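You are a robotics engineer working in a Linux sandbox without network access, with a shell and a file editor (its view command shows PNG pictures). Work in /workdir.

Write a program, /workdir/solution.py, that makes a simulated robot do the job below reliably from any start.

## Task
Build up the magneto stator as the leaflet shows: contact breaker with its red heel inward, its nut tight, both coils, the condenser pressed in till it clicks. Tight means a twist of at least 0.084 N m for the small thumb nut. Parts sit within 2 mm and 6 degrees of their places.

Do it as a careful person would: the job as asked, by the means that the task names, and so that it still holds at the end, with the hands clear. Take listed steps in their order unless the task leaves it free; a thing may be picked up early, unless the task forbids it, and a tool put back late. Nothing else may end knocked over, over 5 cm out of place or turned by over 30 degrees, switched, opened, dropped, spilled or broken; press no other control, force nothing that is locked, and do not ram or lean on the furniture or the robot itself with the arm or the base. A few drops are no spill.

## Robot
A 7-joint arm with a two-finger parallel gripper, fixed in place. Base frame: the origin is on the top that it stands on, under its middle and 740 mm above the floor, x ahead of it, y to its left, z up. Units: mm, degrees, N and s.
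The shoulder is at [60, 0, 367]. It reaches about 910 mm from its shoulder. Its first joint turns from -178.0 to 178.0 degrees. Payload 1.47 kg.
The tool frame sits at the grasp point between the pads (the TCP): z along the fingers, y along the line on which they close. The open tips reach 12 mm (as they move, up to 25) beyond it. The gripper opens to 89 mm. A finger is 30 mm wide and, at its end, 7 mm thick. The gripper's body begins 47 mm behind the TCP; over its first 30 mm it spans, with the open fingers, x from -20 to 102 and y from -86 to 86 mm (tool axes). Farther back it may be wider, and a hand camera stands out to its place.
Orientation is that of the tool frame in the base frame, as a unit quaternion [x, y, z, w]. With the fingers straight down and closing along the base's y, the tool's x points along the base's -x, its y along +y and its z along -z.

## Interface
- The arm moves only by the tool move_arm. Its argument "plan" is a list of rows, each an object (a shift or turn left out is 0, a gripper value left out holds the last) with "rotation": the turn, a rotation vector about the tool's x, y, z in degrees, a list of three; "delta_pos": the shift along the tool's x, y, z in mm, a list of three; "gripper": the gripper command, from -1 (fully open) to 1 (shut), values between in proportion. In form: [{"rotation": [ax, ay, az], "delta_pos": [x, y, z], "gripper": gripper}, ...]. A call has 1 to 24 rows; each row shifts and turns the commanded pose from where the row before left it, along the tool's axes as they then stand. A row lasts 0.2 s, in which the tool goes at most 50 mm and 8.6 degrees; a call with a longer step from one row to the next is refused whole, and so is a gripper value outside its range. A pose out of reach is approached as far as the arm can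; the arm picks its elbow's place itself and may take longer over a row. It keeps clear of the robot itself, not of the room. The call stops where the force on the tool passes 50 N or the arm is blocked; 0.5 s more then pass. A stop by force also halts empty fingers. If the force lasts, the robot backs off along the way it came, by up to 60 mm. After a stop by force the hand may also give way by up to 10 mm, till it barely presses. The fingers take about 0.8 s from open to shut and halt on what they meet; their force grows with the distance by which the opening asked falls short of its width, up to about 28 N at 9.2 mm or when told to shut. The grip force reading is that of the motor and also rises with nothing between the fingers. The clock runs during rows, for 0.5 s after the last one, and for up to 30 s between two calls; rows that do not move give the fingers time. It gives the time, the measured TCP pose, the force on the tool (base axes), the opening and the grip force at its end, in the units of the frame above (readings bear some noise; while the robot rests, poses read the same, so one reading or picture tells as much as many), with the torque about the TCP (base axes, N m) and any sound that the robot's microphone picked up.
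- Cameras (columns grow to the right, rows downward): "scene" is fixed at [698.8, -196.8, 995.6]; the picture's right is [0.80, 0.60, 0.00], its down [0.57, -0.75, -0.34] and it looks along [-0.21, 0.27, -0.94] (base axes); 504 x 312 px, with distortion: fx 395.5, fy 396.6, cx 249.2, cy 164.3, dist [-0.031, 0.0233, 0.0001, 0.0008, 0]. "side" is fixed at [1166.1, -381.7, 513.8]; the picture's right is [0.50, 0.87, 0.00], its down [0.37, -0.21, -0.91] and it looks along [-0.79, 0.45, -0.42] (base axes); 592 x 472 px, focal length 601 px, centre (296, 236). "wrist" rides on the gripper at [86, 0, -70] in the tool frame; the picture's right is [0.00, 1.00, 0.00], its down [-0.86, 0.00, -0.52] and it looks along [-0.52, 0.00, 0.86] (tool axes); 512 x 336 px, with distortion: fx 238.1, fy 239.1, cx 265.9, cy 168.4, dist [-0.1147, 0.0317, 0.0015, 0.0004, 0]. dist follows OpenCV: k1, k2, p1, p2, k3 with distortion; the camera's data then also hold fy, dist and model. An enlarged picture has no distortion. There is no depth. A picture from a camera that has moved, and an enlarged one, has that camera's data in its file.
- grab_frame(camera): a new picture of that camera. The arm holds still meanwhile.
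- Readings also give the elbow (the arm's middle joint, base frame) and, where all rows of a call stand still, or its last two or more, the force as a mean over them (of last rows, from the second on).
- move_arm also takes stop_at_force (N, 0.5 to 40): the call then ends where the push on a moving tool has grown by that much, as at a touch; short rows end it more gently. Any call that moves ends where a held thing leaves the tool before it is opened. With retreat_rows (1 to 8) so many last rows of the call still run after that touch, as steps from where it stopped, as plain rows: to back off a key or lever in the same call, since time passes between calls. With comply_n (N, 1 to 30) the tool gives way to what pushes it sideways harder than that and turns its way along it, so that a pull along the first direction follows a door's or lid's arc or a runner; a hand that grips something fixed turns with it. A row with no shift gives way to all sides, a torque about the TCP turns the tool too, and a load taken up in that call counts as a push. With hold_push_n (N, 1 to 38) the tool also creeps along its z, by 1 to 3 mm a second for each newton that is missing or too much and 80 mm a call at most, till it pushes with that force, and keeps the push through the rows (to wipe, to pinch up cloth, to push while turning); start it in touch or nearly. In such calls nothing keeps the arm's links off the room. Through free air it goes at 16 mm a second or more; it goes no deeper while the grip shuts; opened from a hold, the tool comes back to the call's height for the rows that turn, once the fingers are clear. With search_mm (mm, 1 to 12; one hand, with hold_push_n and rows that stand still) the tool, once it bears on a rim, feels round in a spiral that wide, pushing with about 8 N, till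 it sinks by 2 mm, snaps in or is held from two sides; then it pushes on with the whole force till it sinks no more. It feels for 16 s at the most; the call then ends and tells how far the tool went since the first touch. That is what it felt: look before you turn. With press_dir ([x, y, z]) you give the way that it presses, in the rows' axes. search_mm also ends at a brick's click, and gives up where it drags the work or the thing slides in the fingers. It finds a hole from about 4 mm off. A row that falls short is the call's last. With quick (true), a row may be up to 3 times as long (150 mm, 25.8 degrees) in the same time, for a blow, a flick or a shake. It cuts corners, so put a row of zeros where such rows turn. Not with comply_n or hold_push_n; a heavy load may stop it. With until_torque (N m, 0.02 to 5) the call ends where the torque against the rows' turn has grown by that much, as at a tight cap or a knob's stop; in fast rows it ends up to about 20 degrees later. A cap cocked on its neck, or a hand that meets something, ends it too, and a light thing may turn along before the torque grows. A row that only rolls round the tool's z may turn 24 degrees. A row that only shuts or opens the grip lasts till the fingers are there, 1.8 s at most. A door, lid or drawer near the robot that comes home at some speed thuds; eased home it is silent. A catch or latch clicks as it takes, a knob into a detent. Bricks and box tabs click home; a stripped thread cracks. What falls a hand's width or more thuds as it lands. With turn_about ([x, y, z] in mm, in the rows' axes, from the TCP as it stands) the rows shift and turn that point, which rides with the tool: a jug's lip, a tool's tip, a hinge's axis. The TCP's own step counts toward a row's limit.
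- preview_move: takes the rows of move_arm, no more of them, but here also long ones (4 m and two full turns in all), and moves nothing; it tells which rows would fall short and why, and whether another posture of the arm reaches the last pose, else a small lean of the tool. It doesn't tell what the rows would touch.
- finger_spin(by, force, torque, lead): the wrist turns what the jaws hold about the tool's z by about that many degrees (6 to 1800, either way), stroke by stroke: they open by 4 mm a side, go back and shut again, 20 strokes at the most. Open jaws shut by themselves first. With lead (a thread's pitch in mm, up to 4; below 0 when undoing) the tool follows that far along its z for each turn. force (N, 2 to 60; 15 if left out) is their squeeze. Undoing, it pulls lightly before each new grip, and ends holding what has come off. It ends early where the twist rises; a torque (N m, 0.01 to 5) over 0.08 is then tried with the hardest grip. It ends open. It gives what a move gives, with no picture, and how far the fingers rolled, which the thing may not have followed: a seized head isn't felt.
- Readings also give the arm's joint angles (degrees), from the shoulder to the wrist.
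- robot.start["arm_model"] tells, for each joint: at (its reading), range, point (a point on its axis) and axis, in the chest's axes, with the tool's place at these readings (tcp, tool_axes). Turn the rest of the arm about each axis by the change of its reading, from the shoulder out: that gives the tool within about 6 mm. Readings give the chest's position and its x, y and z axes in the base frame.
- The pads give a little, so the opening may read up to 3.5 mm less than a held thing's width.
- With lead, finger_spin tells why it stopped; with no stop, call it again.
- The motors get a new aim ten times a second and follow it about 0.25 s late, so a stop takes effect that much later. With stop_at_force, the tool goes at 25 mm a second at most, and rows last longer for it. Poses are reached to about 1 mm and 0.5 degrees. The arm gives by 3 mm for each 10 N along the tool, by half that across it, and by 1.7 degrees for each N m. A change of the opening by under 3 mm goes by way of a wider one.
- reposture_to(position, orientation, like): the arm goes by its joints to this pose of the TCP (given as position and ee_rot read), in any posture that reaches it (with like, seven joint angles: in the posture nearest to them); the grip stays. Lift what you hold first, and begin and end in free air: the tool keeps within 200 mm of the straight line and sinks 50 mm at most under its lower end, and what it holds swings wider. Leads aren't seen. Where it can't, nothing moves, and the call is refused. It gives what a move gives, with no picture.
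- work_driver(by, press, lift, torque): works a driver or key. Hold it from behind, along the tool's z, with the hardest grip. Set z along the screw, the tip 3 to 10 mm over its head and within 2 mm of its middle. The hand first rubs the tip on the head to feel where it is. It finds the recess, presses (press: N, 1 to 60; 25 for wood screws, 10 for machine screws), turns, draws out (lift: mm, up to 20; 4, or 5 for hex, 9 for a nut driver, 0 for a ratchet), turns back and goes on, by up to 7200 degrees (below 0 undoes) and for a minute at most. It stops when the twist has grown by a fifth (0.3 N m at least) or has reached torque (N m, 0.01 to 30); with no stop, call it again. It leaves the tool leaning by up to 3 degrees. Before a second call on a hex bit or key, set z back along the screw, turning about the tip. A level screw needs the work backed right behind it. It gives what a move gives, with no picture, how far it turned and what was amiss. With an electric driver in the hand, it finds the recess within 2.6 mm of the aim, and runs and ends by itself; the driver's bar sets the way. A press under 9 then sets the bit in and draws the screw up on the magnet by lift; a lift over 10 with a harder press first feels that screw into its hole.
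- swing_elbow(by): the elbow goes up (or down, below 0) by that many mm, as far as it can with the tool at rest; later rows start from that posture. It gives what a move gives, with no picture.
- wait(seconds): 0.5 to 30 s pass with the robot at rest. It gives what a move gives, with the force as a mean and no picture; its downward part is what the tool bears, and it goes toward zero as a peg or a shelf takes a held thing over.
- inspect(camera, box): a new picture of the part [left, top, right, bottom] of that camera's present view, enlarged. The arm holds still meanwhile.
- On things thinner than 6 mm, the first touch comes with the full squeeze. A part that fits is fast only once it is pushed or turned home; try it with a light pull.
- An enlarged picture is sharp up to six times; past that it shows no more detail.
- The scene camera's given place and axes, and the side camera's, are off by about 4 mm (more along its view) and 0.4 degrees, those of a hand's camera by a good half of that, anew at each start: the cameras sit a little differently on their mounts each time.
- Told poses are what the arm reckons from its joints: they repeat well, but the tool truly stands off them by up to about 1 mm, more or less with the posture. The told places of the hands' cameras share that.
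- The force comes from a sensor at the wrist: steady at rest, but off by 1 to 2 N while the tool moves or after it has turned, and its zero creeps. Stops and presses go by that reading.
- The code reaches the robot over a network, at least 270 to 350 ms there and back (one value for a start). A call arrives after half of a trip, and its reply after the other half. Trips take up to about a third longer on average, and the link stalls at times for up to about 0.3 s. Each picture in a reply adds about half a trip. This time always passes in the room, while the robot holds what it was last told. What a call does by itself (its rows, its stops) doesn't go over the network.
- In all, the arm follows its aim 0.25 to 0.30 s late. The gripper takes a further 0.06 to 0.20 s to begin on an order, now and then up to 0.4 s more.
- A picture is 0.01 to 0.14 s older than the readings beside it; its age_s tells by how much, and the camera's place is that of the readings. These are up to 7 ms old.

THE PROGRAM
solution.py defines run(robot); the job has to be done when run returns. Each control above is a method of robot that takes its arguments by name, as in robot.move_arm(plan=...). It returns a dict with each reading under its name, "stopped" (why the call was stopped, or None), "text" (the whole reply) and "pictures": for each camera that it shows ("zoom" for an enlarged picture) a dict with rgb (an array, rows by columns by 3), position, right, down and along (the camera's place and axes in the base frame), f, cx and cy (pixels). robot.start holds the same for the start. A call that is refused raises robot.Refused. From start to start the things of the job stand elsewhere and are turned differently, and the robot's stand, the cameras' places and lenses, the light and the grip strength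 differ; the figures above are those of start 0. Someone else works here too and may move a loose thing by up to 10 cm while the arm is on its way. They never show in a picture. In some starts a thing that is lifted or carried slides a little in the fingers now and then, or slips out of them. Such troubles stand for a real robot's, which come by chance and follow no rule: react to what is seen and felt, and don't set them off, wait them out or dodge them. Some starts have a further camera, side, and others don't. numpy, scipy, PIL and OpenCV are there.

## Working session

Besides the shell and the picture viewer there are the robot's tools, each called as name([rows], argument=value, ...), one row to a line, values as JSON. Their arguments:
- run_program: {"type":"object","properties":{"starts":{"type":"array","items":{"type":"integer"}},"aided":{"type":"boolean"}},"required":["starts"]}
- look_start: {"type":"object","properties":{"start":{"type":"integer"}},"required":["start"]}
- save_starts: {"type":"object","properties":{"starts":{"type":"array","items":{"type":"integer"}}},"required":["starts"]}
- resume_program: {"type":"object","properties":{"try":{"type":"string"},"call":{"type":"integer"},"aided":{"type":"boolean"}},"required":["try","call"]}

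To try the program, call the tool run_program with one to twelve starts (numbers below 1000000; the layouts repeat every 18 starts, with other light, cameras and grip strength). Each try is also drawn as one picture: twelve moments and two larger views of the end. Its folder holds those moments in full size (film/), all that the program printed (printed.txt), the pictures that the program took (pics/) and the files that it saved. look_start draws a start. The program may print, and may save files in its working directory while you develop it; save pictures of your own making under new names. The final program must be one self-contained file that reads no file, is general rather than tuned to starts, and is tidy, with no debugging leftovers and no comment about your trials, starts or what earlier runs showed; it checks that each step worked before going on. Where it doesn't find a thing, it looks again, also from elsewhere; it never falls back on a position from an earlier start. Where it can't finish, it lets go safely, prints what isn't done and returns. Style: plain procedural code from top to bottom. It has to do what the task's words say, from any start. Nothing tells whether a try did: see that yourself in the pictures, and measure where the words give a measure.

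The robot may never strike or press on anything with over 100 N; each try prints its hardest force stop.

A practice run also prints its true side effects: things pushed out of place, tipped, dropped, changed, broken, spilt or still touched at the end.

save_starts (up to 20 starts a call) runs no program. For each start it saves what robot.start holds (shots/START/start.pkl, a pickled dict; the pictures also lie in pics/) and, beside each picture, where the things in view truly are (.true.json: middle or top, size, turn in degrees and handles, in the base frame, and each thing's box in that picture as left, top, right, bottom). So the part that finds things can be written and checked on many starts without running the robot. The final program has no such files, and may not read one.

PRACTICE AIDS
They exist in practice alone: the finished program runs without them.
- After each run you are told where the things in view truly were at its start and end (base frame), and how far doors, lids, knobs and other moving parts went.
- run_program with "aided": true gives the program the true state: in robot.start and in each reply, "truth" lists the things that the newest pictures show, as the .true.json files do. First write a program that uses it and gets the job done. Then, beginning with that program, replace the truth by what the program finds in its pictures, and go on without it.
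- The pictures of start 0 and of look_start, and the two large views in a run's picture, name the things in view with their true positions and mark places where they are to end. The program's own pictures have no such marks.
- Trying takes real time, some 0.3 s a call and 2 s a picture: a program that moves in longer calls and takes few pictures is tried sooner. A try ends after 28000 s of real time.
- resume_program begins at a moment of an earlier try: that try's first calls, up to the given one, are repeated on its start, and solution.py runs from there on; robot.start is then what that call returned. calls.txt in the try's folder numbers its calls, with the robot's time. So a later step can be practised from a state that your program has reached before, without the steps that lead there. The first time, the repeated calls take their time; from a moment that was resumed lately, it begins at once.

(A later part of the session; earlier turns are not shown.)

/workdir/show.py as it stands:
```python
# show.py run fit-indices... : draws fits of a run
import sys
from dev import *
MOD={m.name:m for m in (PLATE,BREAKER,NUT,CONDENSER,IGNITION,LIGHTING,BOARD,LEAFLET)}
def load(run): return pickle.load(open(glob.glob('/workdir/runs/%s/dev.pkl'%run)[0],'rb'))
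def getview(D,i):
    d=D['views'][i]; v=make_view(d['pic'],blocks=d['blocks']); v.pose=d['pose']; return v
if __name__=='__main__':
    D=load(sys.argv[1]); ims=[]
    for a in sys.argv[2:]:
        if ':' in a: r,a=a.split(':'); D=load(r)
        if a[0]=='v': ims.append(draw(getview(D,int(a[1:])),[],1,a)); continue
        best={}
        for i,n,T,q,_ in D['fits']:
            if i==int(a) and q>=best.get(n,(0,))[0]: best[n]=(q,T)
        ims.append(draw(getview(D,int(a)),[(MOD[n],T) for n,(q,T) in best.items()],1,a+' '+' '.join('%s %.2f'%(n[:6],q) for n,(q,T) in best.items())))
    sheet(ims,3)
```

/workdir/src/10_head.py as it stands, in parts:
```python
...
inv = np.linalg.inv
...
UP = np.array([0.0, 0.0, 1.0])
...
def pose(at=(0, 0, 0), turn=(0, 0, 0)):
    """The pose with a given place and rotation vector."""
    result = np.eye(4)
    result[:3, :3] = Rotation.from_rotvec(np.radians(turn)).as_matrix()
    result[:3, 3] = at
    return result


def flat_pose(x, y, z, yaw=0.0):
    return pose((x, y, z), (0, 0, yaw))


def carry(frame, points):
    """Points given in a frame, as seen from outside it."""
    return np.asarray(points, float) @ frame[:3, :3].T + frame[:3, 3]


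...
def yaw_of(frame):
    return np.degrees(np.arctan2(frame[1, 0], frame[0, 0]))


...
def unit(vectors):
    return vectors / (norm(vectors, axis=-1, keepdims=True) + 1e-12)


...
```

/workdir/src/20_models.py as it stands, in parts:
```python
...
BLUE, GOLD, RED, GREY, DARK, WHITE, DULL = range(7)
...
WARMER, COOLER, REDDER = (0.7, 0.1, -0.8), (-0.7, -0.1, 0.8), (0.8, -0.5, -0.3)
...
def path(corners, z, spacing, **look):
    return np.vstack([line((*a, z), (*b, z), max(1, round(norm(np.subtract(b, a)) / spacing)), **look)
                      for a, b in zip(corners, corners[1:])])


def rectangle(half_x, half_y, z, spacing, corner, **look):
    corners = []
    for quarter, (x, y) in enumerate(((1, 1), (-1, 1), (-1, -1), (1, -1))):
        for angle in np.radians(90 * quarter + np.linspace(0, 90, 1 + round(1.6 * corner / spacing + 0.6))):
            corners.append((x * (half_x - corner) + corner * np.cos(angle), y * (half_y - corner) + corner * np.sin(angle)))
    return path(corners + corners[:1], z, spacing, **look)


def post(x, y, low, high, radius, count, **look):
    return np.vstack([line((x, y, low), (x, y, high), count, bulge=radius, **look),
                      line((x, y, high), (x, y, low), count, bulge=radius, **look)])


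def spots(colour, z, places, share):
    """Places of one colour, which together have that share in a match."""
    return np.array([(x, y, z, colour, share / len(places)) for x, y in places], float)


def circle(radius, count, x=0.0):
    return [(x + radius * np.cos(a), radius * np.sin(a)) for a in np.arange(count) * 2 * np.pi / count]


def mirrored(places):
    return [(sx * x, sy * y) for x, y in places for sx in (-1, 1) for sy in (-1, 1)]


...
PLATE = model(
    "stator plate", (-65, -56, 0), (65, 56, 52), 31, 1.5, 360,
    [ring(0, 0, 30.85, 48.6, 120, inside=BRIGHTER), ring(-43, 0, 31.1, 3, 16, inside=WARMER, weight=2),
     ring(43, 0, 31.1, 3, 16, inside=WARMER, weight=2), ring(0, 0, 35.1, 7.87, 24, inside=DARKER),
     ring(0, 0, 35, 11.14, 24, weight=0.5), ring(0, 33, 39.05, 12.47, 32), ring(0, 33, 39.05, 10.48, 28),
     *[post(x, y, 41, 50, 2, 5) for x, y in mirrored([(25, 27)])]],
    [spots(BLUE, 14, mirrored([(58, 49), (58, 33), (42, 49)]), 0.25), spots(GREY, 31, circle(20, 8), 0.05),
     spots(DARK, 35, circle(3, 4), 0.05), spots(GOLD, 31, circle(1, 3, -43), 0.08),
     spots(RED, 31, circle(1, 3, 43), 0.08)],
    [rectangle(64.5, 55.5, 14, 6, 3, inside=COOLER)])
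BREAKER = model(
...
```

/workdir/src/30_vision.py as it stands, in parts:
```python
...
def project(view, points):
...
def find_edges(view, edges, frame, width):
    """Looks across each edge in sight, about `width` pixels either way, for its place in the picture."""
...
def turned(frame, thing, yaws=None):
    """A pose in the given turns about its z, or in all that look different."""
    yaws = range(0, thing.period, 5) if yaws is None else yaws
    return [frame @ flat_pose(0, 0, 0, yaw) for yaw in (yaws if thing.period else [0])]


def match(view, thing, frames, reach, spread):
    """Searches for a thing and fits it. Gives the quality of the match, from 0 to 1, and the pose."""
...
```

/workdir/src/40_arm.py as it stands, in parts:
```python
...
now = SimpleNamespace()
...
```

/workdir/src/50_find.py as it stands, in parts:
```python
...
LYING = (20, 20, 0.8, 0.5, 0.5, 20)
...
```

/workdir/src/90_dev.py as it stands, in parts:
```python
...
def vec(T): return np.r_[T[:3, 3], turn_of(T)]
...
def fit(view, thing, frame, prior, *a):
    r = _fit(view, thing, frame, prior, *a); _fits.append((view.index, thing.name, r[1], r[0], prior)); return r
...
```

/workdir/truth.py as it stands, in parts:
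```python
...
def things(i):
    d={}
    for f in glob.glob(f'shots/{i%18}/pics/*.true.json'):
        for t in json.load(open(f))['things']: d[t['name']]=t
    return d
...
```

View /workdir/my/a.png

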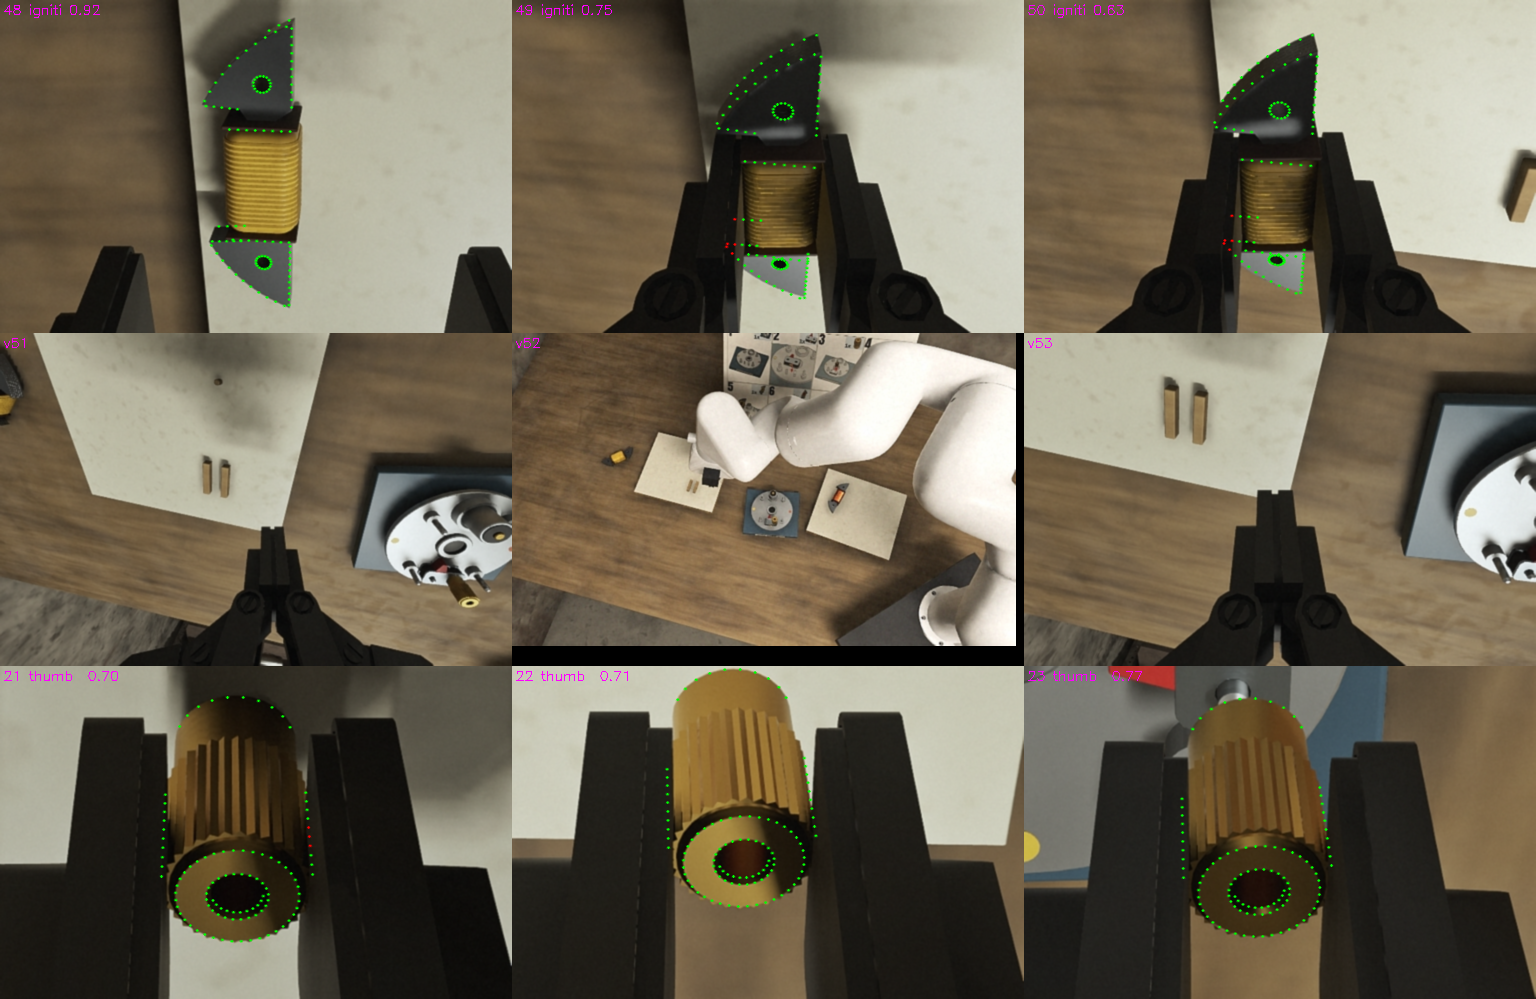

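```bash
cd /workdir; grep -h 'spot stator\|TROUBLE' runs/010_start5/dev.txt | head -12 | cut -c1-120; echo; grep -h 'spot stator\|TROUBLE' runs/010_start13/dev.txt | head -10 | cut -c1-120; ls my; python3 - <<'E'
import sys; sys.path.insert(0,'/workdir')
from show import *
ims=[]
for run in ('010_start14','010_start8','010_start0','010_start13'):
    D=load(run)
    best=None
    for i,d in enumerate(D['views'][:12]):
        pass
import glob
print(glob.glob('/workdir/runs/00[1-5]*'))
E
```

```text
[v3] spot stator plate 25 0.13 [ 10.06 -11.16   0.03  -0.01  -0.1   24.94]
[v4] spot stator plate 25 0.08 [ -24.48   -5.4     0.04    0.01   -0.17 -170.65]
[v8] spot stator plate 25 0.78 [-0.19  1.03  2.61 -0.47  0.74  2.25]
[v12] spot stator plate 130 0.63 [   9.02 -100.07    2.7    -0.     -0.69   10.47]
[v12] TROUBLE the plate has moved
[v23] spot stator plate 20 0.80 [ 0.32  0.54 -0.16  0.06  0.04  0.07]
[v25] spot stator plate 4 0.76 [ 0.21  0.08  0.01  0.06 -0.03 -0.1 ]
[v26] spot stator plate 10 0.82 [-0.29 -0.27  0.14  0.   -0.01  0.06]
[v33] spot stator plate 20 0.78 [ 0.    0.01  0.65  0.1  -0.08  0.07]
[v35] spot stator plate 4 0.77 [ 0.32 -0.45  0.18 -0.11 -0.1   0.16]
[v39] spot stator plate 10 0.79 [-0.77  0.21 -0.41  0.02  0.17 -0.4 ]
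[v48] spot stator plate 20 0.83 [-0.09  0.19  0.09 -0.15 -0.09  0.05]

[v3] spot stator plate 25 0.85 [-1.05 -2.48  0.98 -0.2  -0.68 -3.16]
[v13] spot stator plate 130 0.70 [-6.85 48.29 -0.5  -0.13  0.12 98.28]
[v13] TROUBLE the plate has moved
[v24] spot stator plate 20 0.74 [ 0.01  0.22 -0.07  0.17  0.07  0.11]
[v26] spot stator plate 4 0.70 [ 0.15  0.06 -0.03  0.18  0.   -0.01]
[v27] spot stator plate 10 0.72 [-0.13  0.02 -0.08  0.12  0.06 -0.02]
[v34] spot stator plate 20 0.75 [ 0.08  0.2  -0.03  0.21  0.04  0.03]
[v36] spot stator plate 4 0.69 [-0.31 -0.18 -0.07  0.27  0.01 -0.01]
[v39] spot stator plate 10 0.84 [ 0.47 -0.92  0.71  0.1  -0.1  -0.25]
[v48] spot stator plate 20 0.66 [-0.5   0.73 -0.65 -0.07  0.04  0.2 ]
a.png
b.png
c.png
fit1.pkl
scenes0.png
scenes1.png
['/workdir/runs/002_start0', '/workdir/runs/003_start0', '/workdir/runs/004_start0', '/workdir/runs/005_start0']
```

```bash
cd /workdir; python3 - <<'E'
import sys; sys.path.insert(0,'/workdir')
from show import *
for r in ('002','003','004','005'): print(r,len(glob.glob(f'runs/{r}_start0/pics/*.png')),[f.split('/')[-1] for f in sorted(glob.glob(f'runs/{r}_start0/pics/*.png'))][:14])
D=load('010_start13')
for i,n,T,q,_ in D['fits']:
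    if n=='stator plate' and i<17 and q>0.5: print(i,round(q,2),vec(T))
print(things(13)['stator plate'])
E
python3 show.py 010_start13 3 v10 v11 12 13 14
```

```text
002 18 ['000_scene.png', '000_side.png', '000_wrist.png', '001_zoom.png', '002_zoom.png', '003_zoom.png', '004_zoom.png', '005_zoom.png', '006_zoom.png', '007_zoom.png', '008_zoom.png', '009_zoom.png', '012_zoom.png', '014_zoom.png']
003 23 ['000_scene.png', '000_side.png', '000_wrist.png', '001_zoom.png', '033_zoom.png', '036_zoom.png', '038_zoom.png', '040_zoom.png', '043_zoom.png', '045_zoom.png', '048_zoom.png', '050_zoom.png', '052_zoom.png', '055_zoom.png']
004 48 ['000_scene.png', '000_side.png', '000_wrist.png', '007_zoom.png', '009_zoom.png', '011_zoom.png', '014_zoom.png', '016_zoom.png', '018_zoom.png', '021_zoom.png', '023_zoom.png', '025_zoom.png', '028_zoom.png', '033_zoom.png']
005 14 ['000_scene.png', '000_side.png', '000_wrist.png', '004_zoom.png', '006_zoom.png', '009_zoom.png', '011_zoom.png', '012_zoom.png', '015_zoom.png', '016_zoom.png', '028_zoom.png', '032_zoom.png', '033_wrist.png', '034_zoom.png']
3 0.93 [464.8  -89.43   0.98   0.44  -0.67  96.84]
13 0.87 [457.96 -41.14  -0.5   -0.13   0.12  98.28]
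14 0.92 [457.54 -40.43  -0.65  -0.18   0.19  98.27]
15 0.84 [456.83 -37.54  -0.43  -0.27   0.16  98.43]
16 0.89 [454.66 -40.34  -1.04  -0.16   0.15  98.21]
{'name': 'stator plate', 'centre': [474.0, -97.0, 26.0], 'size': [130.0, 112.0, 52.0], 'yaw': 97.0, 'tilt': 0, 'foot_top_z': [0.0, 52.0], 'box': [237, 157, 289, 214]}
```

View /workdir/my/a.png

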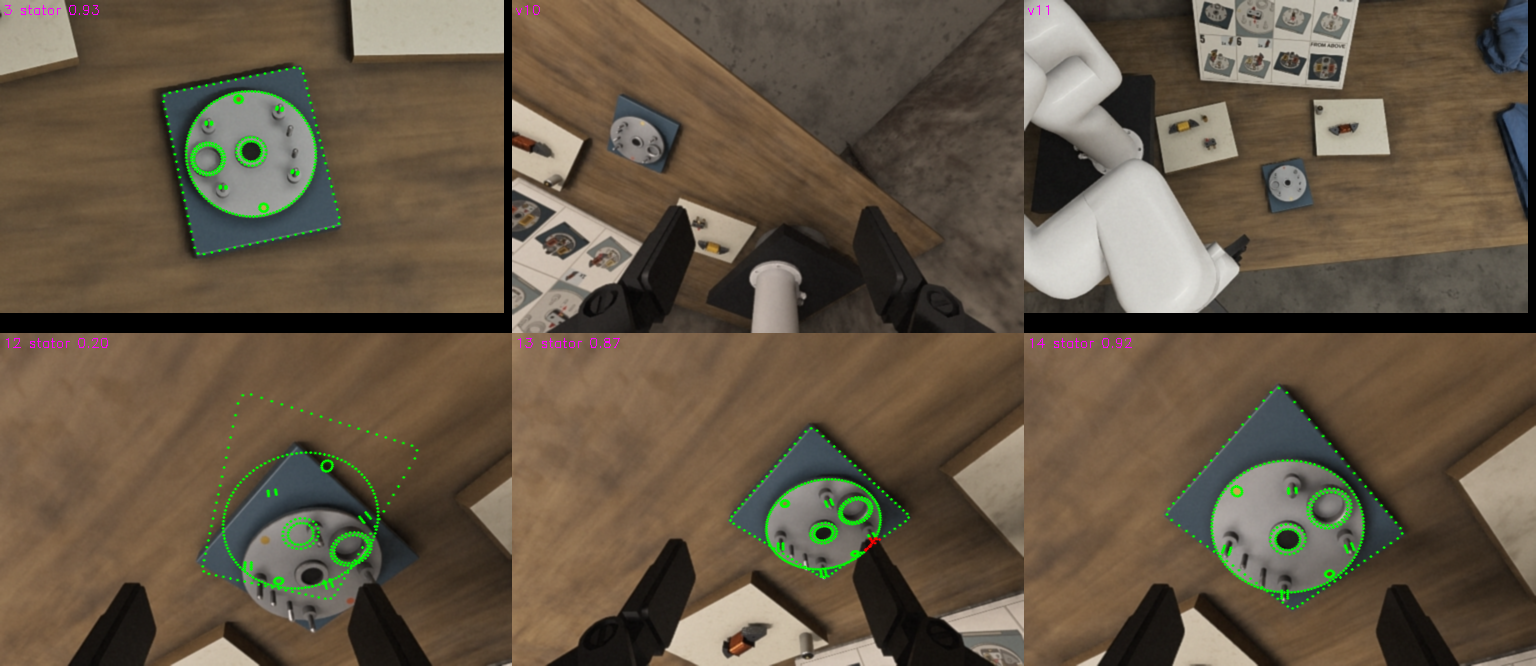

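```bash
cd /workdir; python3 - <<'E'
import cv2,glob,numpy as np
fs=sorted(glob.glob('runs/002_start0/pics/*_zoom.png'))
ims=[cv2.resize(cv2.imread(f),(384,280)) for f in fs]
for i,f in zip(ims,fs): cv2.putText(i,f[-12:-9],(3,14),0,.5,(255,0,255),1)
while len(ims)%4: ims.append(0*ims[0])
cv2.imwrite('my/a.png',np.vstack([np.hstack(ims[i:i+4]) for i in range(0,len(ims),4)]))
E
```

```text
(no output)
```

View /workdir/my/a.png

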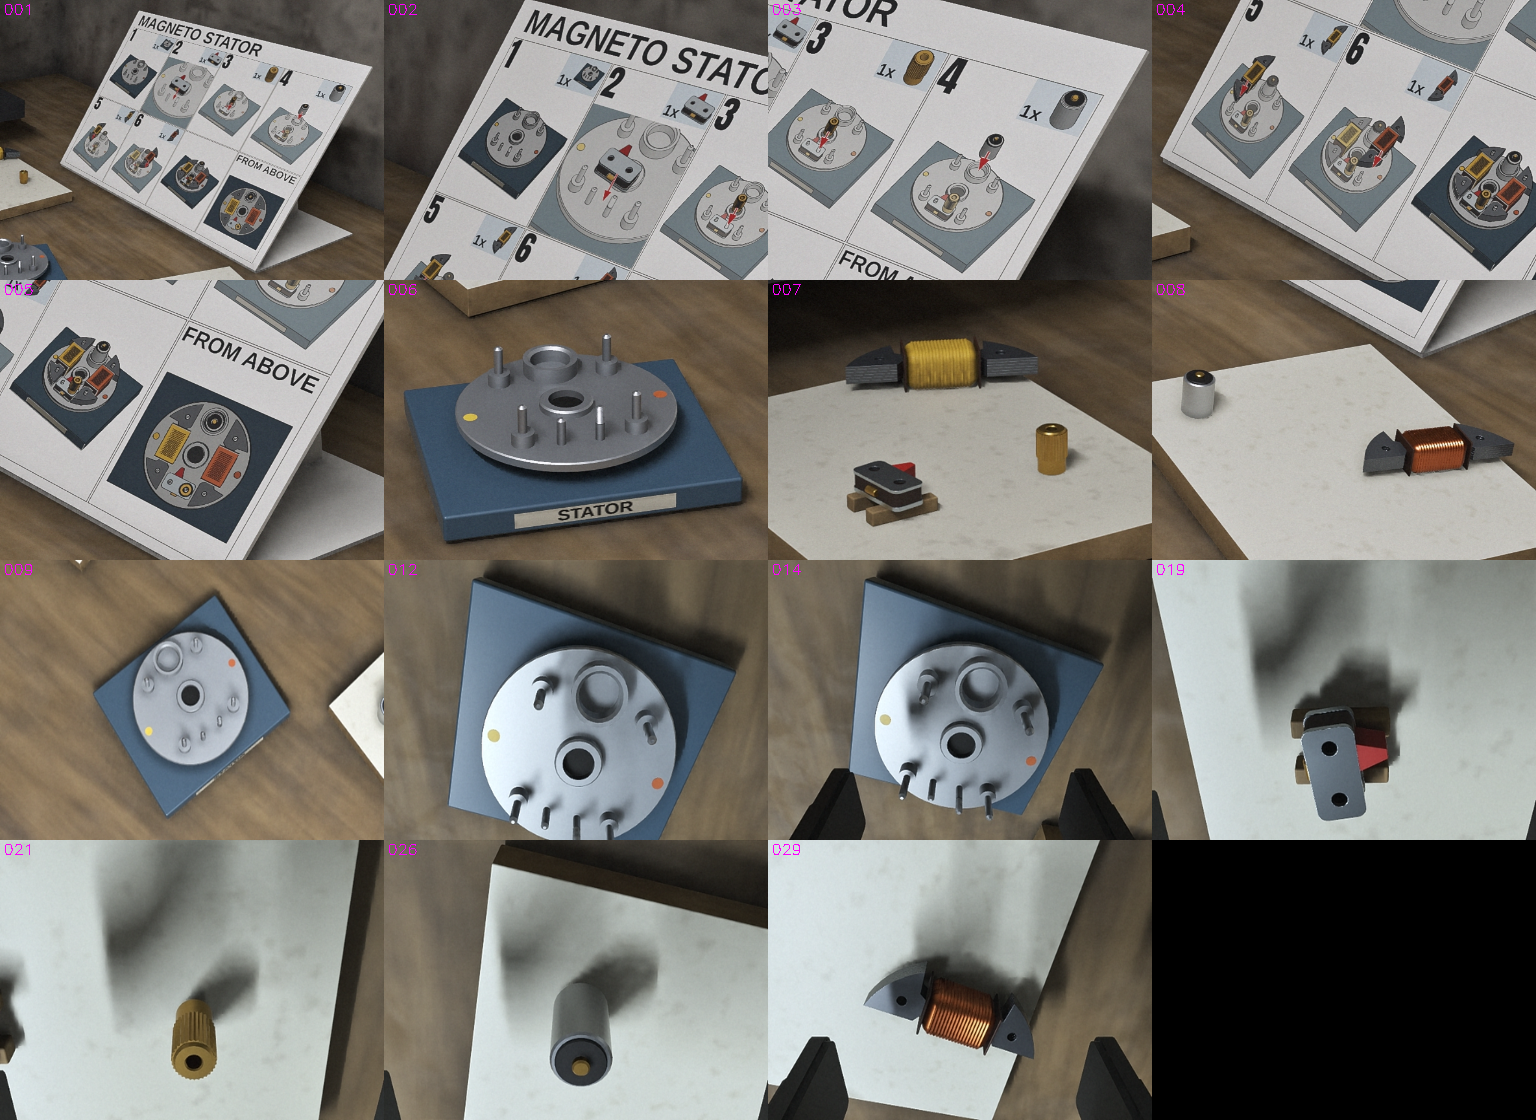

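```bash
cd /workdir; grep -H 'heard' runs/010_*/dev.txt runs/00[89]*/dev.txt | cut -c1-150; python3 - <<'E'
import sys; sys.path.insert(0,'/workdir')
from show import *
D=load('010_start5')
last=None
for i,d in enumerate(D['views']):
    for t in d['truth'] or []:
        if t['name']=='condenser' and (t['centre'],t['tilt'])!=last: last=(t['centre'],t['tilt']); print(i,last)
E
sed -n '/v50\] ST 1.70/,/v52\]/p' runs/010_start5/dev.txt | cut -c1-150; sed -n '/v51\] ST 5.20/,/v53\]/p' runs/010_start2/dev.txt | cut -c1-150; python3 show.py 010_start2 52 53 59 61 65 67
```

```text
runs/010_start0/dev.txt:  > move_a3 t331 p[475.0, -14.3, 68.2] F[-0.7, -0.4, 2.4] Tz-0.01 op17.7/28  heard: snap
runs/010_start13/dev.txt:  > move_a3 t358 p[422.3, -43.2, 68.4] F[0.6, 0.1, -0.5] Tz-0.02 op17.9/28  heard: snap
runs/010_start14/dev.txt:  > move_a2 t7638 p[479.4, 158.0, 67.9] F[-1.3, -0.2, 3.0] Tz0.0 op17.5/22  heard: snap
runs/010_start2/dev.txt:  > move_a3 t350 p[422.3, 162.2, 68.4] F[-1.0, -0.4, 2.8] Tz0.01 op18.0/27  heard: snap
runs/010_start5/dev.txt:  > move_a4 t358 p[508.8, 43.6, 68.6] F[-4.2, -1.9, 8.8] Tz0.0 op18.1/28  heard: snap
runs/010_start5/dev.txt:  > move_a24 t395 p[514.8, 11.5, 83.6] F[-0.2, 0.0, -0.9] Tz0.0 op19.9/28  heard: pop
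runs/008_start4/dev.txt:  > move_a2 t324 p[548.4, 110.7, 67.5] F[-2.2, 2.9, 2.4] Tz-0.02 op18.0/28  joints allow a turn about the tool's z of: [130.0,
0 ([703.0, 209.0, 34.0], 0)
45 ([702.0, 209.0, 34.0], 1)
46 ([701.0, 209.0, 88.0], 1)
47 ([510.0, 46.0, 92.0], 0)
49 ([511.0, 44.0, 59.0], 0)
51 ([510.0, 44.0, 45.0], 0)
61 ([515.0, 42.0, 47.0], 72)
[v50] ST 1.70 [-1.1  -0.24  2.17] [ 0.2 -0.9  0.2] [-0.91  0.43  0.  ] True
  > move_a4 t356 p[508.8, 43.9, 69.6] F[-0.5, -1.0, 2.7] Tz0.01 op18.1/28  
[v50] ST -1.30 [-0.9  -0.14  0.57] [-0.6 -1.   2.8] [-0.99  0.3   0.  ] True
  > move_a4 t358 p[508.8, 43.6, 68.6] F[-4.2, -1.9, 8.8] Tz0.0 op18.1/28  heard: snap
[v50] ST -4.30 [-0.97 -0.52 -0.42] [-4.3 -1.9  8.9] [-1.39  0.06  0.  ] True
  > move_a3 t359 p[508.8, 43.5, 68.6] F[-5.5, -1.1, 12.8] Tz-0.03 op18.1/28  
[v50] ST -7.30 [-0.9  -0.54 -0.43] [-5.6 -1.1 12.9] [-1.79 -0.07  0.  ] True
  > move_a1 t360 p[508.8, 43.5, 68.6] F[0.3, -0.2, 0.3] Tz-0.02 op18.1/28  
  > move_a3 t362 p[508.8, 43.5, 68.5] F[0.1, 0.2, -0.1] Tz0.0 op23.5/0  
  > move_a3 t363 p[508.5, 43.6, 113.7] F[0.0, -0.2, -0.4] Tz-0.01 op23.5/0  
[v51] spot stator plate 10 0.81 [-0.23  0.07 -0.02 -0.05 -0.1   0.07]
[v52] seated condenser 0.85 [-0.45 -0.26 -0.69 -0.01 -0.56  0.2 ]
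[v51] ST 5.20 [0.5  0.17 6.3 ] [0.4 0.2 0. ] [ 0.25 -0.27  0.  ] True
  > move_a3 t412 p[452.8, 148.6, 64.1] F[-0.3, -0.4, 0.0] Tz-0.01 op20.0/27  
[v51] ST 2.20 [0.6  0.17 3.5 ] [-0.3 -0.3  0.8] [ 0.25 -0.27  0.  ] True
  > move_a3 t414 p[452.9, 148.5, 63.8] F[-2.3, -0.6, 4.2] Tz0.01 op20.0/27  
[v51] ST 0 [0.86 0.15 3.27] [-2.3 -0.5  5. ] [-0.03 -0.33  0.  ] True
  > move_a4 t415 p[452.9, 148.6, 63.1] F[-4.9, -1.2, 10.2] Tz-0.02 op20.0/28  
[v51] ST -3 [0.96 0.33 2.63] [-4.9 -1.1 11. ] [-0.43 -0.47  0.  ] True
  > move_a2 t416 p[452.9, 148.7, 62.7] F[-3.2, -1.0, 10.1] Tz-0.03 op20.0/28  
[v51] ST -6 [1.03 0.43 2.25] [-3.2 -0.9 10.9] [-0.83 -0.58  0.  ] True
  > move_a1 t418 p[452.7, 148.7, 63.1] F[1.1, 2.0, 0.6] Tz-0.03 op20.0/27  
  > move_a3 t419 p[452.5, 148.2, 63.0] F[0.1, 0.4, -0.1] Tz-0.02 op26.4/0  
  > move_a3 t421 p[438.0, 142.8, 105.6] F[-0.2, 0.0, 0.2] Tz0.0 op26.4/0  
[v52] spot stator plate 10 0.87 [ 0.15  0.44 -0.26  0.09  0.07  0.03]
[v53] seated ignition coil 0.54 [ 1.65 -0.2   4.9  -0.19 -0.42 -0.23]
```

View /workdir/my/a.png

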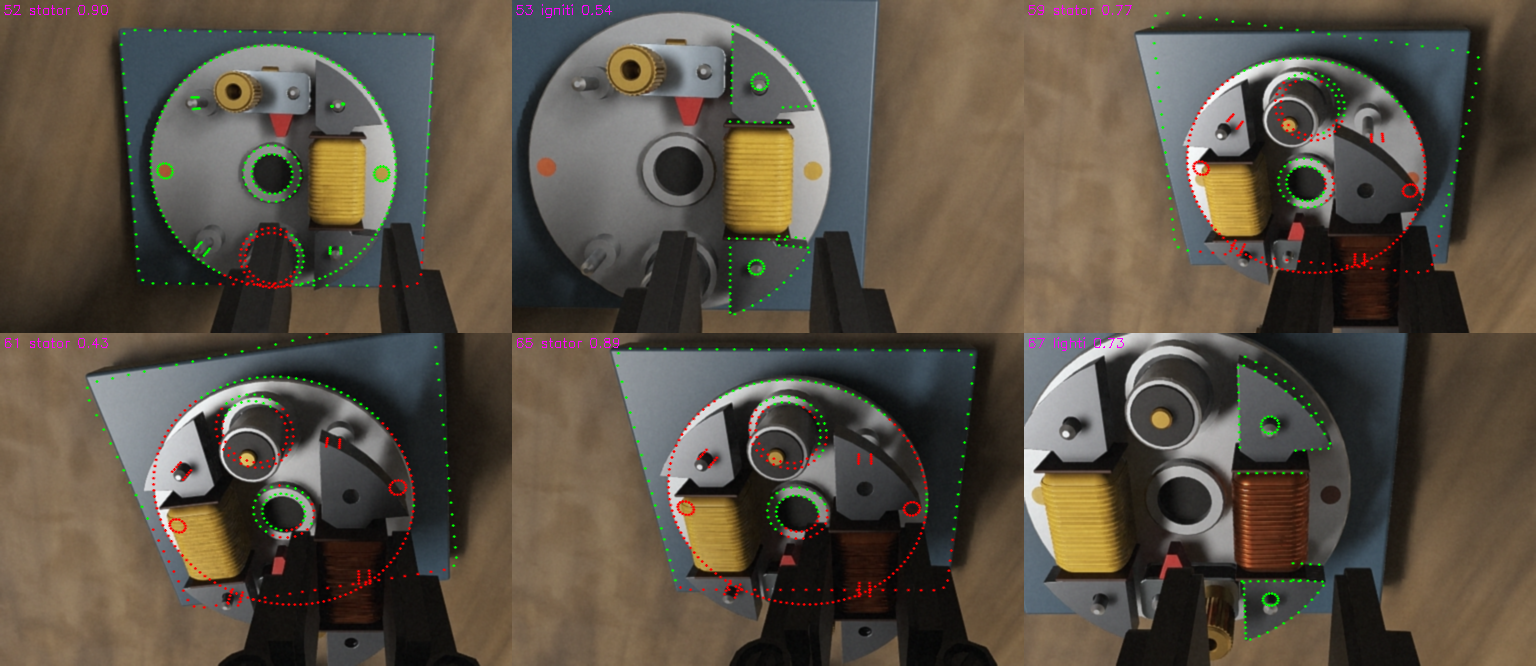

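```bash
cd /workdir
cat > /tmp/a.py <<'E'
import sys; sys.path.insert(0,'/workdir')
from show import *
rows=[]
E=rectangle(64.5,55.5,14,6,3,inside=COOLER)
for run in ('010_start0','010_start2','010_start5','010_start8','010_start13','010_start14','009_start4'):
    D=load(run); seen=set()
    for i,n,T,q,_ in D['fits']:
        if n!='stator plate' or q<0.8 or i in seen or i>42: continue
        v=getview(D,i)
        if v.pose[2,3]>260: continue
        seen.add(i)
        f=find_edges(v,E,T,5)
        if f is None: continue
        loc=E[f.use,:3]; out=np.cross(E[f.use,3:6],UP)@T[:3,:3].T
        so=((project(v,f.points+.01*out)-f.pixels)*f.normals).sum(1)/.01; sz=((project(v,f.points+.01*UP)-f.pixels)*f.normals).sum(1)/.01
        fac=(out*unit(v.pose[:3,3]-f.points)).sum(1)
        for k in range(len(so)): rows.append((f.miss[k]/so[k],sz[k]/so[k],fac[k],f.trust[k],abs(loc[k,0])>64.4,abs(loc[k,1])>55.4,so[k]))
R=np.array(rows,float); print(len(R))
for name,c in (('x',4),('y',5)):
  for lo,hi in ((-1,-.6),(-.6,-.4),(-.4,-.2),(-.2,0),(0,.15),(.15,1)):
    s=(R[:,c]>0)&(R[:,2]>lo)&(R[:,2]<=hi)&(R[:,3]>.3)
    if s.sum()>5: print(name,lo,hi,s.sum(),'dz/do',np.median(R[s,1]).round(2),'miss mm',np.percentile(R[s,0],[10,25,50,75,90]),'px/mm',np.median(abs(R[s,6])).round(1))
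E
python3 /tmp/a.py
```

```text
3929
x -1 -0.6 432 dz/do 0.92 miss mm [1.23 1.34 1.49 1.61 1.79] px/mm 1.2
x -0.6 -0.4 154 dz/do 0.68 miss mm [0.75 0.91 1.08 1.19 1.26] px/mm 1.3
x -0.4 -0.2 149 dz/do 0.35 miss mm [0.33 0.45 0.58 0.69 0.76] px/mm 2.0
x -0.2 0 117 dz/do 0.04 miss mm [0.11 0.18 0.25 0.35 0.41] px/mm 2.0
x 0 0.15 520 dz/do -0.12 miss mm [-0.09  0.04  0.14  0.31  0.6 ] px/mm 2.6
x 0.15 1 283 dz/do -0.17 miss mm [-0.31 -0.22 -0.04  0.13  0.34] px/mm 2.7
y -1 -0.6 123 dz/do 0.86 miss mm [1.1  1.2  1.35 3.58 6.06] px/mm 1.3
y -0.6 -0.4 645 dz/do 0.58 miss mm [0.74 0.88 1.04 1.31 3.22] px/mm 2.0
y -0.4 -0.2 297 dz/do 0.5 miss mm [0.45 0.75 0.87 1.02 1.27] px/mm 1.8
y -0.2 0 650 dz/do 0.16 miss mm [0.19 0.32 0.59 0.72 0.83] px/mm 2.0
y 0 0.15 188 dz/do -0.09 miss mm [-0.1   0.02  0.21  0.41  0.62] px/mm 1.9
y 0.15 1 92 dz/do -0.18 miss mm [0.   0.06 0.18 0.34 0.48] px/mm 2.2
```

```bash
cd /workdir; python3 - <<'E'
s=open('src/20_models.py').read()
s=s.replace("""     *[post(x, y, 41, 50, 2, 5) for x, y in mirrored([(25, 27)])]],""","""     *[post(x, y, 41, 50, 2, 5) for x, y in mirrored([(25, 27)])],
     rectangle(64.7, 55.75, 15.35, 5, 3, inside=COOLER, weight=0.7)],""")
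s=s.replace("""     spots(RED, 31, circle(1, 3, 43), 0.08)],
    [rectangle(64.5, 55.5, 14, 6, 3, inside=COOLER)])""","""     spots(RED, 31, circle(1, 3, 43), 0.08)])""")
s=s.replace("spots(BLUE, 14,","spots(BLUE, 16,")
open('src/20_models.py','w').write(s)
E
cat > /tmp/a.py <<'E'
import sys; sys.path.insert(0,'/workdir')
from show import *
for run in ('010_start0','010_start2','010_start5','010_start8','010_start13','010_start14','009_start4'):
    D=load(run); best={}
    for i,n,T,q,_ in D['fits']:
        if n=='stator plate' and q>best.get(i,(0,))[0]: best[i]=(q,T)
    idx=[i for i in best if D['views'][i]['held']]; ref=best[idx[0]][1]; ref=flat_pose(*ref[:2,3],0,yaw_of(ref))
    out=[]
    for i in [i for i in best if i>=idx[0]]:
        if run=='010_start5' and i>59: break
        v=getview(D,i); near=ref@flat_pose(1,-1,0,1)
        q,T=match(v,PLATE,turned(near,PLATE,(0,-3,3)),6,(5,5,0.8,0.5,0.5,3)); e=vec(inv(ref)@T); o=vec(inv(ref)@best[i][1])
        out.append('%d:%.2f[%.1f %.1f %.1f y%.1f|%.1f]'%(i,q,*e[:3],e[5],o[5]))
    print(run,' '.join(out))
E
python3 /tmp/a.py
```

```text
010_start0 16:0.80[0.0 -0.1 -0.2 y-0.0|-0.0] 18:0.73[0.1 -0.1 -0.1 y-0.0|0.0] 19:0.78[0.1 -0.1 -0.1 y-0.0|0.0] 26:0.79[-0.1 0.0 -0.2 y-0.1|-0.1] 28:0.79[-0.0 -0.1 -0.0 y-0.0|-0.0] 31:0.78[0.0 -0.4 0.6 y-0.2|-0.3] 40:0.71[-0.4 -0.3 -0.3 y-0.2|-0.2] 42:0.68[-0.4 -0.2 -0.3 y-0.1|-0.1] 43:0.68[-0.5 -0.5 -0.4 y-0.1|-0.2]
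010_start2 14:0.81[0.0 0.0 0.4 y0.1|-0.0] 16:0.77[0.2 -0.1 0.2 y0.1|0.1] 17:0.79[0.2 0.1 0.5 y0.1|0.1] 24:0.74[0.1 0.1 -0.5 y0.2|0.2] 26:0.73[-0.1 -0.0 -0.5 y0.2|0.2] 30:0.77[0.1 -0.3 0.4 y0.0|0.0] 37:0.71[-0.0 -0.3 -0.4 y0.2|0.2] 39:0.70[-0.1 -0.4 -0.4 y0.2|0.2] 40:0.65[-0.0 -0.1 -0.5 y0.1|0.2] 49:0.88[0.2 0.3 0.2 y0.1|0.2] 51:0.89[0.3 0.0 -0.1 y0.2|0.2] 52:0.85[0.5 0.4 -0.4 y0.2|0.2] 59:0.75[0.5 0.0 -0.4 y0.2|-7.2] 61:0.67[0.3 -0.2 -0.5 y0.1|4.0] 63:0.70[0.5 -0.3 -0.5 y0.2|0.3] 65:0.58[0.4 -0.4 -0.3 y0.2|0.1] 66:0.56[0.5 0.1 -0.2 y0.2|0.3]
010_start5 23:0.81[-0.1 -0.1 -0.2 y-0.0|-0.0] 25:0.77[0.1 -0.0 -0.2 y-0.1|-0.1] 26:0.83[-0.2 -0.2 -0.1 y-0.1|-0.0] 33:0.78[-0.2 -0.2 0.3 y-0.0|0.0] 35:0.78[-0.0 -0.5 0.3 y0.1|0.2] 39:0.79[-0.5 -0.4 0.2 y-0.2|-0.2] 48:0.82[-0.6 -0.3 0.2 y-0.1|-0.2] 50:0.82[-0.5 -0.4 0.2 y-0.2|-0.2] 51:0.80[-0.7 -0.4 0.3 y-0.1|-0.1] 58:0.65[-0.7 -0.6 -0.2 y-0.2|-0.2]
010_start8 14:0.80[0.0 -0.1 -0.1 y0.0|-0.0] 16:0.75[-0.1 0.1 0.0 y0.0|0.1] 17:0.79[-0.5 -0.1 -0.3 y0.0|-0.0] 24:0.79[0.1 -0.4 0.3 y0.0|0.1] 26:0.76[0.1 -0.5 0.2 y0.1|0.1]
010_start13 24:0.78[0.1 -0.1 -0.2 y-0.0|-0.0] 26:0.71[0.3 -0.1 -0.2 y-0.0|-0.0] 27:0.71[0.2 -0.0 -0.3 y-0.0|-0.0] 34:0.76[0.2 0.1 -0.3 y-0.0|0.0] 36:0.71[-0.0 -0.2 -0.3 y0.0|-0.0] 39:0.82[0.2 -1.0 0.2 y-0.1|-0.3] 48:0.65[-0.1 -0.0 -0.4 y-0.0|-0.1] 50:0.62[-0.2 0.1 -0.2 y-0.0|0.0] 51:0.59[-0.2 -0.2 -0.4 y-0.1|-0.1] 58:0.72[0.3 -0.4 -0.1 y-0.1|-0.1] 60:0.70[0.3 -0.4 0.1 y-0.1|-0.1] 61:0.72[0.1 -0.5 -0.0 y-0.1|-0.1] 68:0.53[0.2 -0.1 -0.2 y-0.1|0.0] 70:0.44[0.3 -0.1 -0.1 y-0.1|3.0] 72:0.58[0.0 -0.2 -0.3 y-0.1|3.6] 74:0.46[0.2 -0.2 -0.3 y-0.1|-0.0] 75:0.54[0.3 -0.1 0.1 y-0.0|0.1]
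010_start14 14:0.83[-0.1 -0.1 -0.2 y-0.0|0.0] 16:0.82[-0.2 -0.3 -0.1 y-0.0|-0.0] 17:0.83[0.2 -0.0 -0.2 y-0.0|-0.0] 24:0.78[0.3 -0.3 0.4 y0.0|0.0] 26:0.76[0.3 -0.3 0.3 y0.1|0.1] 33:0.80[0.9 -0.2 0.6 y0.1|0.2] 42:0.82[0.3 0.1 0.2 y0.1|0.1] 44:0.80[0.2 0.1 0.2 y0.1|0.1] 45:0.76[0.5 0.1 0.1 y0.1|0.1]
009_start4 8:0.16[0.2 1.4 -0.0 y1.8|-0.0] 10:0.08[10.0 -10.2 -0.2 y-3.6|20.0] 12:0.13[-7.4 0.8 -0.2 y-2.5|-3.4] 15:0.06[9.1 -2.6 -0.0 y9.2|18.1] 18:0.11[-7.3 0.5 -0.3 y-2.5|-2.9] 21:0.05[5.8 -10.0 0.2 y-1.6|-3.3] 24:0.09[2.8 -6.9 0.1 y0.3|136.9]
```

```bash
cd /workdir; cat > /tmp/a.py <<'E'
import sys; sys.path.insert(0,'/workdir')
from show import *
import re
for run in ('010_start0','010_start2','010_start5','010_start13','010_start14'):
    D=load(run); txt=open(f'runs/{run}/dev.txt').read()
    for i,n in re.findall(r'\[v(\d+)\] spot ([a-z ]+) 3 ',txt):
        i=int(i); th=MOD[n]; T=max([f for f in D['fits'] if f[0]==i and f[1]==n],key=lambda f:f[3])[2]; v=getview(D,i); out=[]
        top=carry(T,(0,0,th.top)); ray=top-v.pose[:3,3]; ray/=ray[2]
        for dz in (-20,-7,0,7,20):
            F=pose(ray*dz)@T
            q,G=match(v,th,turned(F,th,(0,)),3,LYING)
            for _ in range(3): s,G=fit(v,th,G,G,(20,20,20,.5,.5,20),th.grain)
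            out.append('%.2f>%.2f,%.1f'%(q,s,G[2,3]-T[2,3]))
        print(run[9:],n[:7],' '.join(out))
E
python3 /tmp/a.py
```

```text
0 contact 0.33>0.34,-20.9 0.37>0.93,0.1 0.91>0.93,0.1 0.56>0.94,0.2 0.30>0.36,16.9
0 contact 0.36>0.36,-18.3 0.42>0.96,-0.0 0.92>0.96,-0.0 0.55>0.96,0.0 0.33>0.40,14.7
0 thumb n 0.27>0.92,0.1 0.49>0.92,0.1 0.66>0.93,0.1 0.58>0.92,0.1 0.40>0.55,15.1
0 condens 0.20>0.32,-24.5 0.44>0.45,-7.8 0.87>0.87,-0.1 0.38>0.87,-0.1 0.34>0.34,20.0
0 condens 0.27>0.30,-16.1 0.45>0.45,-8.1 0.86>0.86,-0.0 0.40>0.86,0.0 0.34>0.34,20.2
0 ignitio 0.31>0.36,-25.9 0.47>0.93,0.1 0.81>0.93,0.1 0.56>0.93,0.3 0.32>0.31,21.0
0 ignitio 0.33>0.57,-1.8 0.52>0.92,0.1 0.81>0.92,0.0 0.51>0.92,0.1 0.31>0.44,5.5
2 contact 0.37>0.93,-0.1 0.67>0.93,0.1 0.93>0.92,0.1 0.53>0.92,0.1 0.35>0.40,20.8
2 thumb n 0.25>0.83,-0.1 0.45>0.84,-0.1 0.83>0.83,-0.1 0.49>0.83,-0.1 0.46>0.47,18.1
2 condens 0.27>0.33,-17.1 0.44>0.45,-7.2 0.86>0.85,-0.1 0.45>0.86,-0.1 0.34>0.34,20.0
2 ignitio 0.35>0.28,-17.8 0.51>0.96,0.0 0.85>0.96,0.2 0.51>0.96,0.3 0.29>0.96,0.1
2 ignitio 0.35>0.98,0.0 0.52>0.98,0.1 0.81>0.98,0.1 0.52>0.98,0.0 0.29>0.29,18.4
2 lightin 0.29>0.42,-27.6 0.48>0.88,0.0 0.77>0.88,-0.0 0.52>0.88,0.1 0.31>0.33,14.3
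5 contact 0.29>0.97,0.1 0.76>0.97,0.0 0.94>0.97,0.1 0.44>0.97,0.1 0.31>0.97,0.1
5 contact 0.31>0.36,-21.4 0.70>0.91,0.1 0.91>0.92,0.1 0.42>0.92,0.1 0.24>0.92,0.1
5 thumb n 0.29>0.81,-0.0 0.40>0.81,-0.0 0.81>0.81,0.0 0.47>0.81,-0.0 0.43>0.45,16.2
5 condens 0.32>0.40,-13.3 0.44>0.43,-8.2 0.88>0.88,-0.1 0.32>0.88,-0.1 0.21>0.24,16.2
5 condens 0.28>0.34,-23.0 0.45>0.45,-7.6 0.88>0.87,0.0 0.36>0.88,0.0 0.24>0.23,15.7
5 ignitio 0.43>0.44,-20.5 0.38>0.82,0.4 0.79>0.83,0.4 0.50>0.82,0.6 0.28>0.28,19.0
5 lightin 0.28>0.31,-21.4 0.38>0.92,0.7 0.65>0.92,0.7 0.52>0.92,0.6 0.29>0.33,20.7
5 lightin 0.39>0.39,-17.6 0.41>0.47,-3.3 0.65>0.94,0.2 0.48>0.94,0.4 0.38>0.41,19.6
13 contact 0.32>0.94,0.1 0.79>0.90,-1.0 0.93>0.94,0.1 0.53>0.94,0.2 0.25>0.32,14.0
13 contact 0.33>0.34,-22.0 0.52>0.91,-0.0 0.91>0.91,0.0 0.56>0.91,0.1 0.33>0.33,21.1
13 thumb n 0.28>0.83,0.0 0.52>0.83,-0.0 0.83>0.83,-0.0 0.57>0.83,-0.0 0.47>0.54,15.2
13 condens 0.26>0.34,-16.7 0.45>0.44,-7.8 0.84>0.85,-0.1 0.44>0.85,-0.1 0.22>0.32,12.2
13 condens 0.22>0.45,-8.5 0.44>0.49,-7.9 0.90>0.86,0.0 0.41>0.87,0.0 0.27>0.26,13.3
13 ignitio 0.26>0.28,-14.7 0.37>0.83,0.5 0.70>0.82,0.5 0.35>0.82,0.6 0.23>0.28,18.1
13 lightin 0.34>0.36,-19.8 0.53>0.83,0.1 0.75>0.82,-0.1 0.35>0.82,0.1 0.30>0.34,18.9
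14 contact 0.32>0.94,0.0 0.68>0.94,0.0 0.92>0.94,0.1 0.50>0.94,0.1 0.39>0.36,18.6
14 thumb n 0.31>0.86,0.0 0.52>0.86,-0.0 0.86>0.86,-0.0 0.52>0.86,-0.0 0.50>0.54,15.6
14 condens 0.36>0.36,-16.8 0.51>0.51,-7.2 0.81>0.81,-0.2 0.45>0.80,-0.1 0.28>0.30,19.5
14 condens 0.34>0.35,-15.8 0.49>0.49,-7.3 0.83>0.82,-0.0 0.44>0.83,-0.0 0.28>0.29,18.8
14 ignitio 0.35>0.29,-18.5 0.56>0.93,-0.0 0.82>0.94,0.1 0.46>0.94,0.2 0.36>0.37,22.1
```

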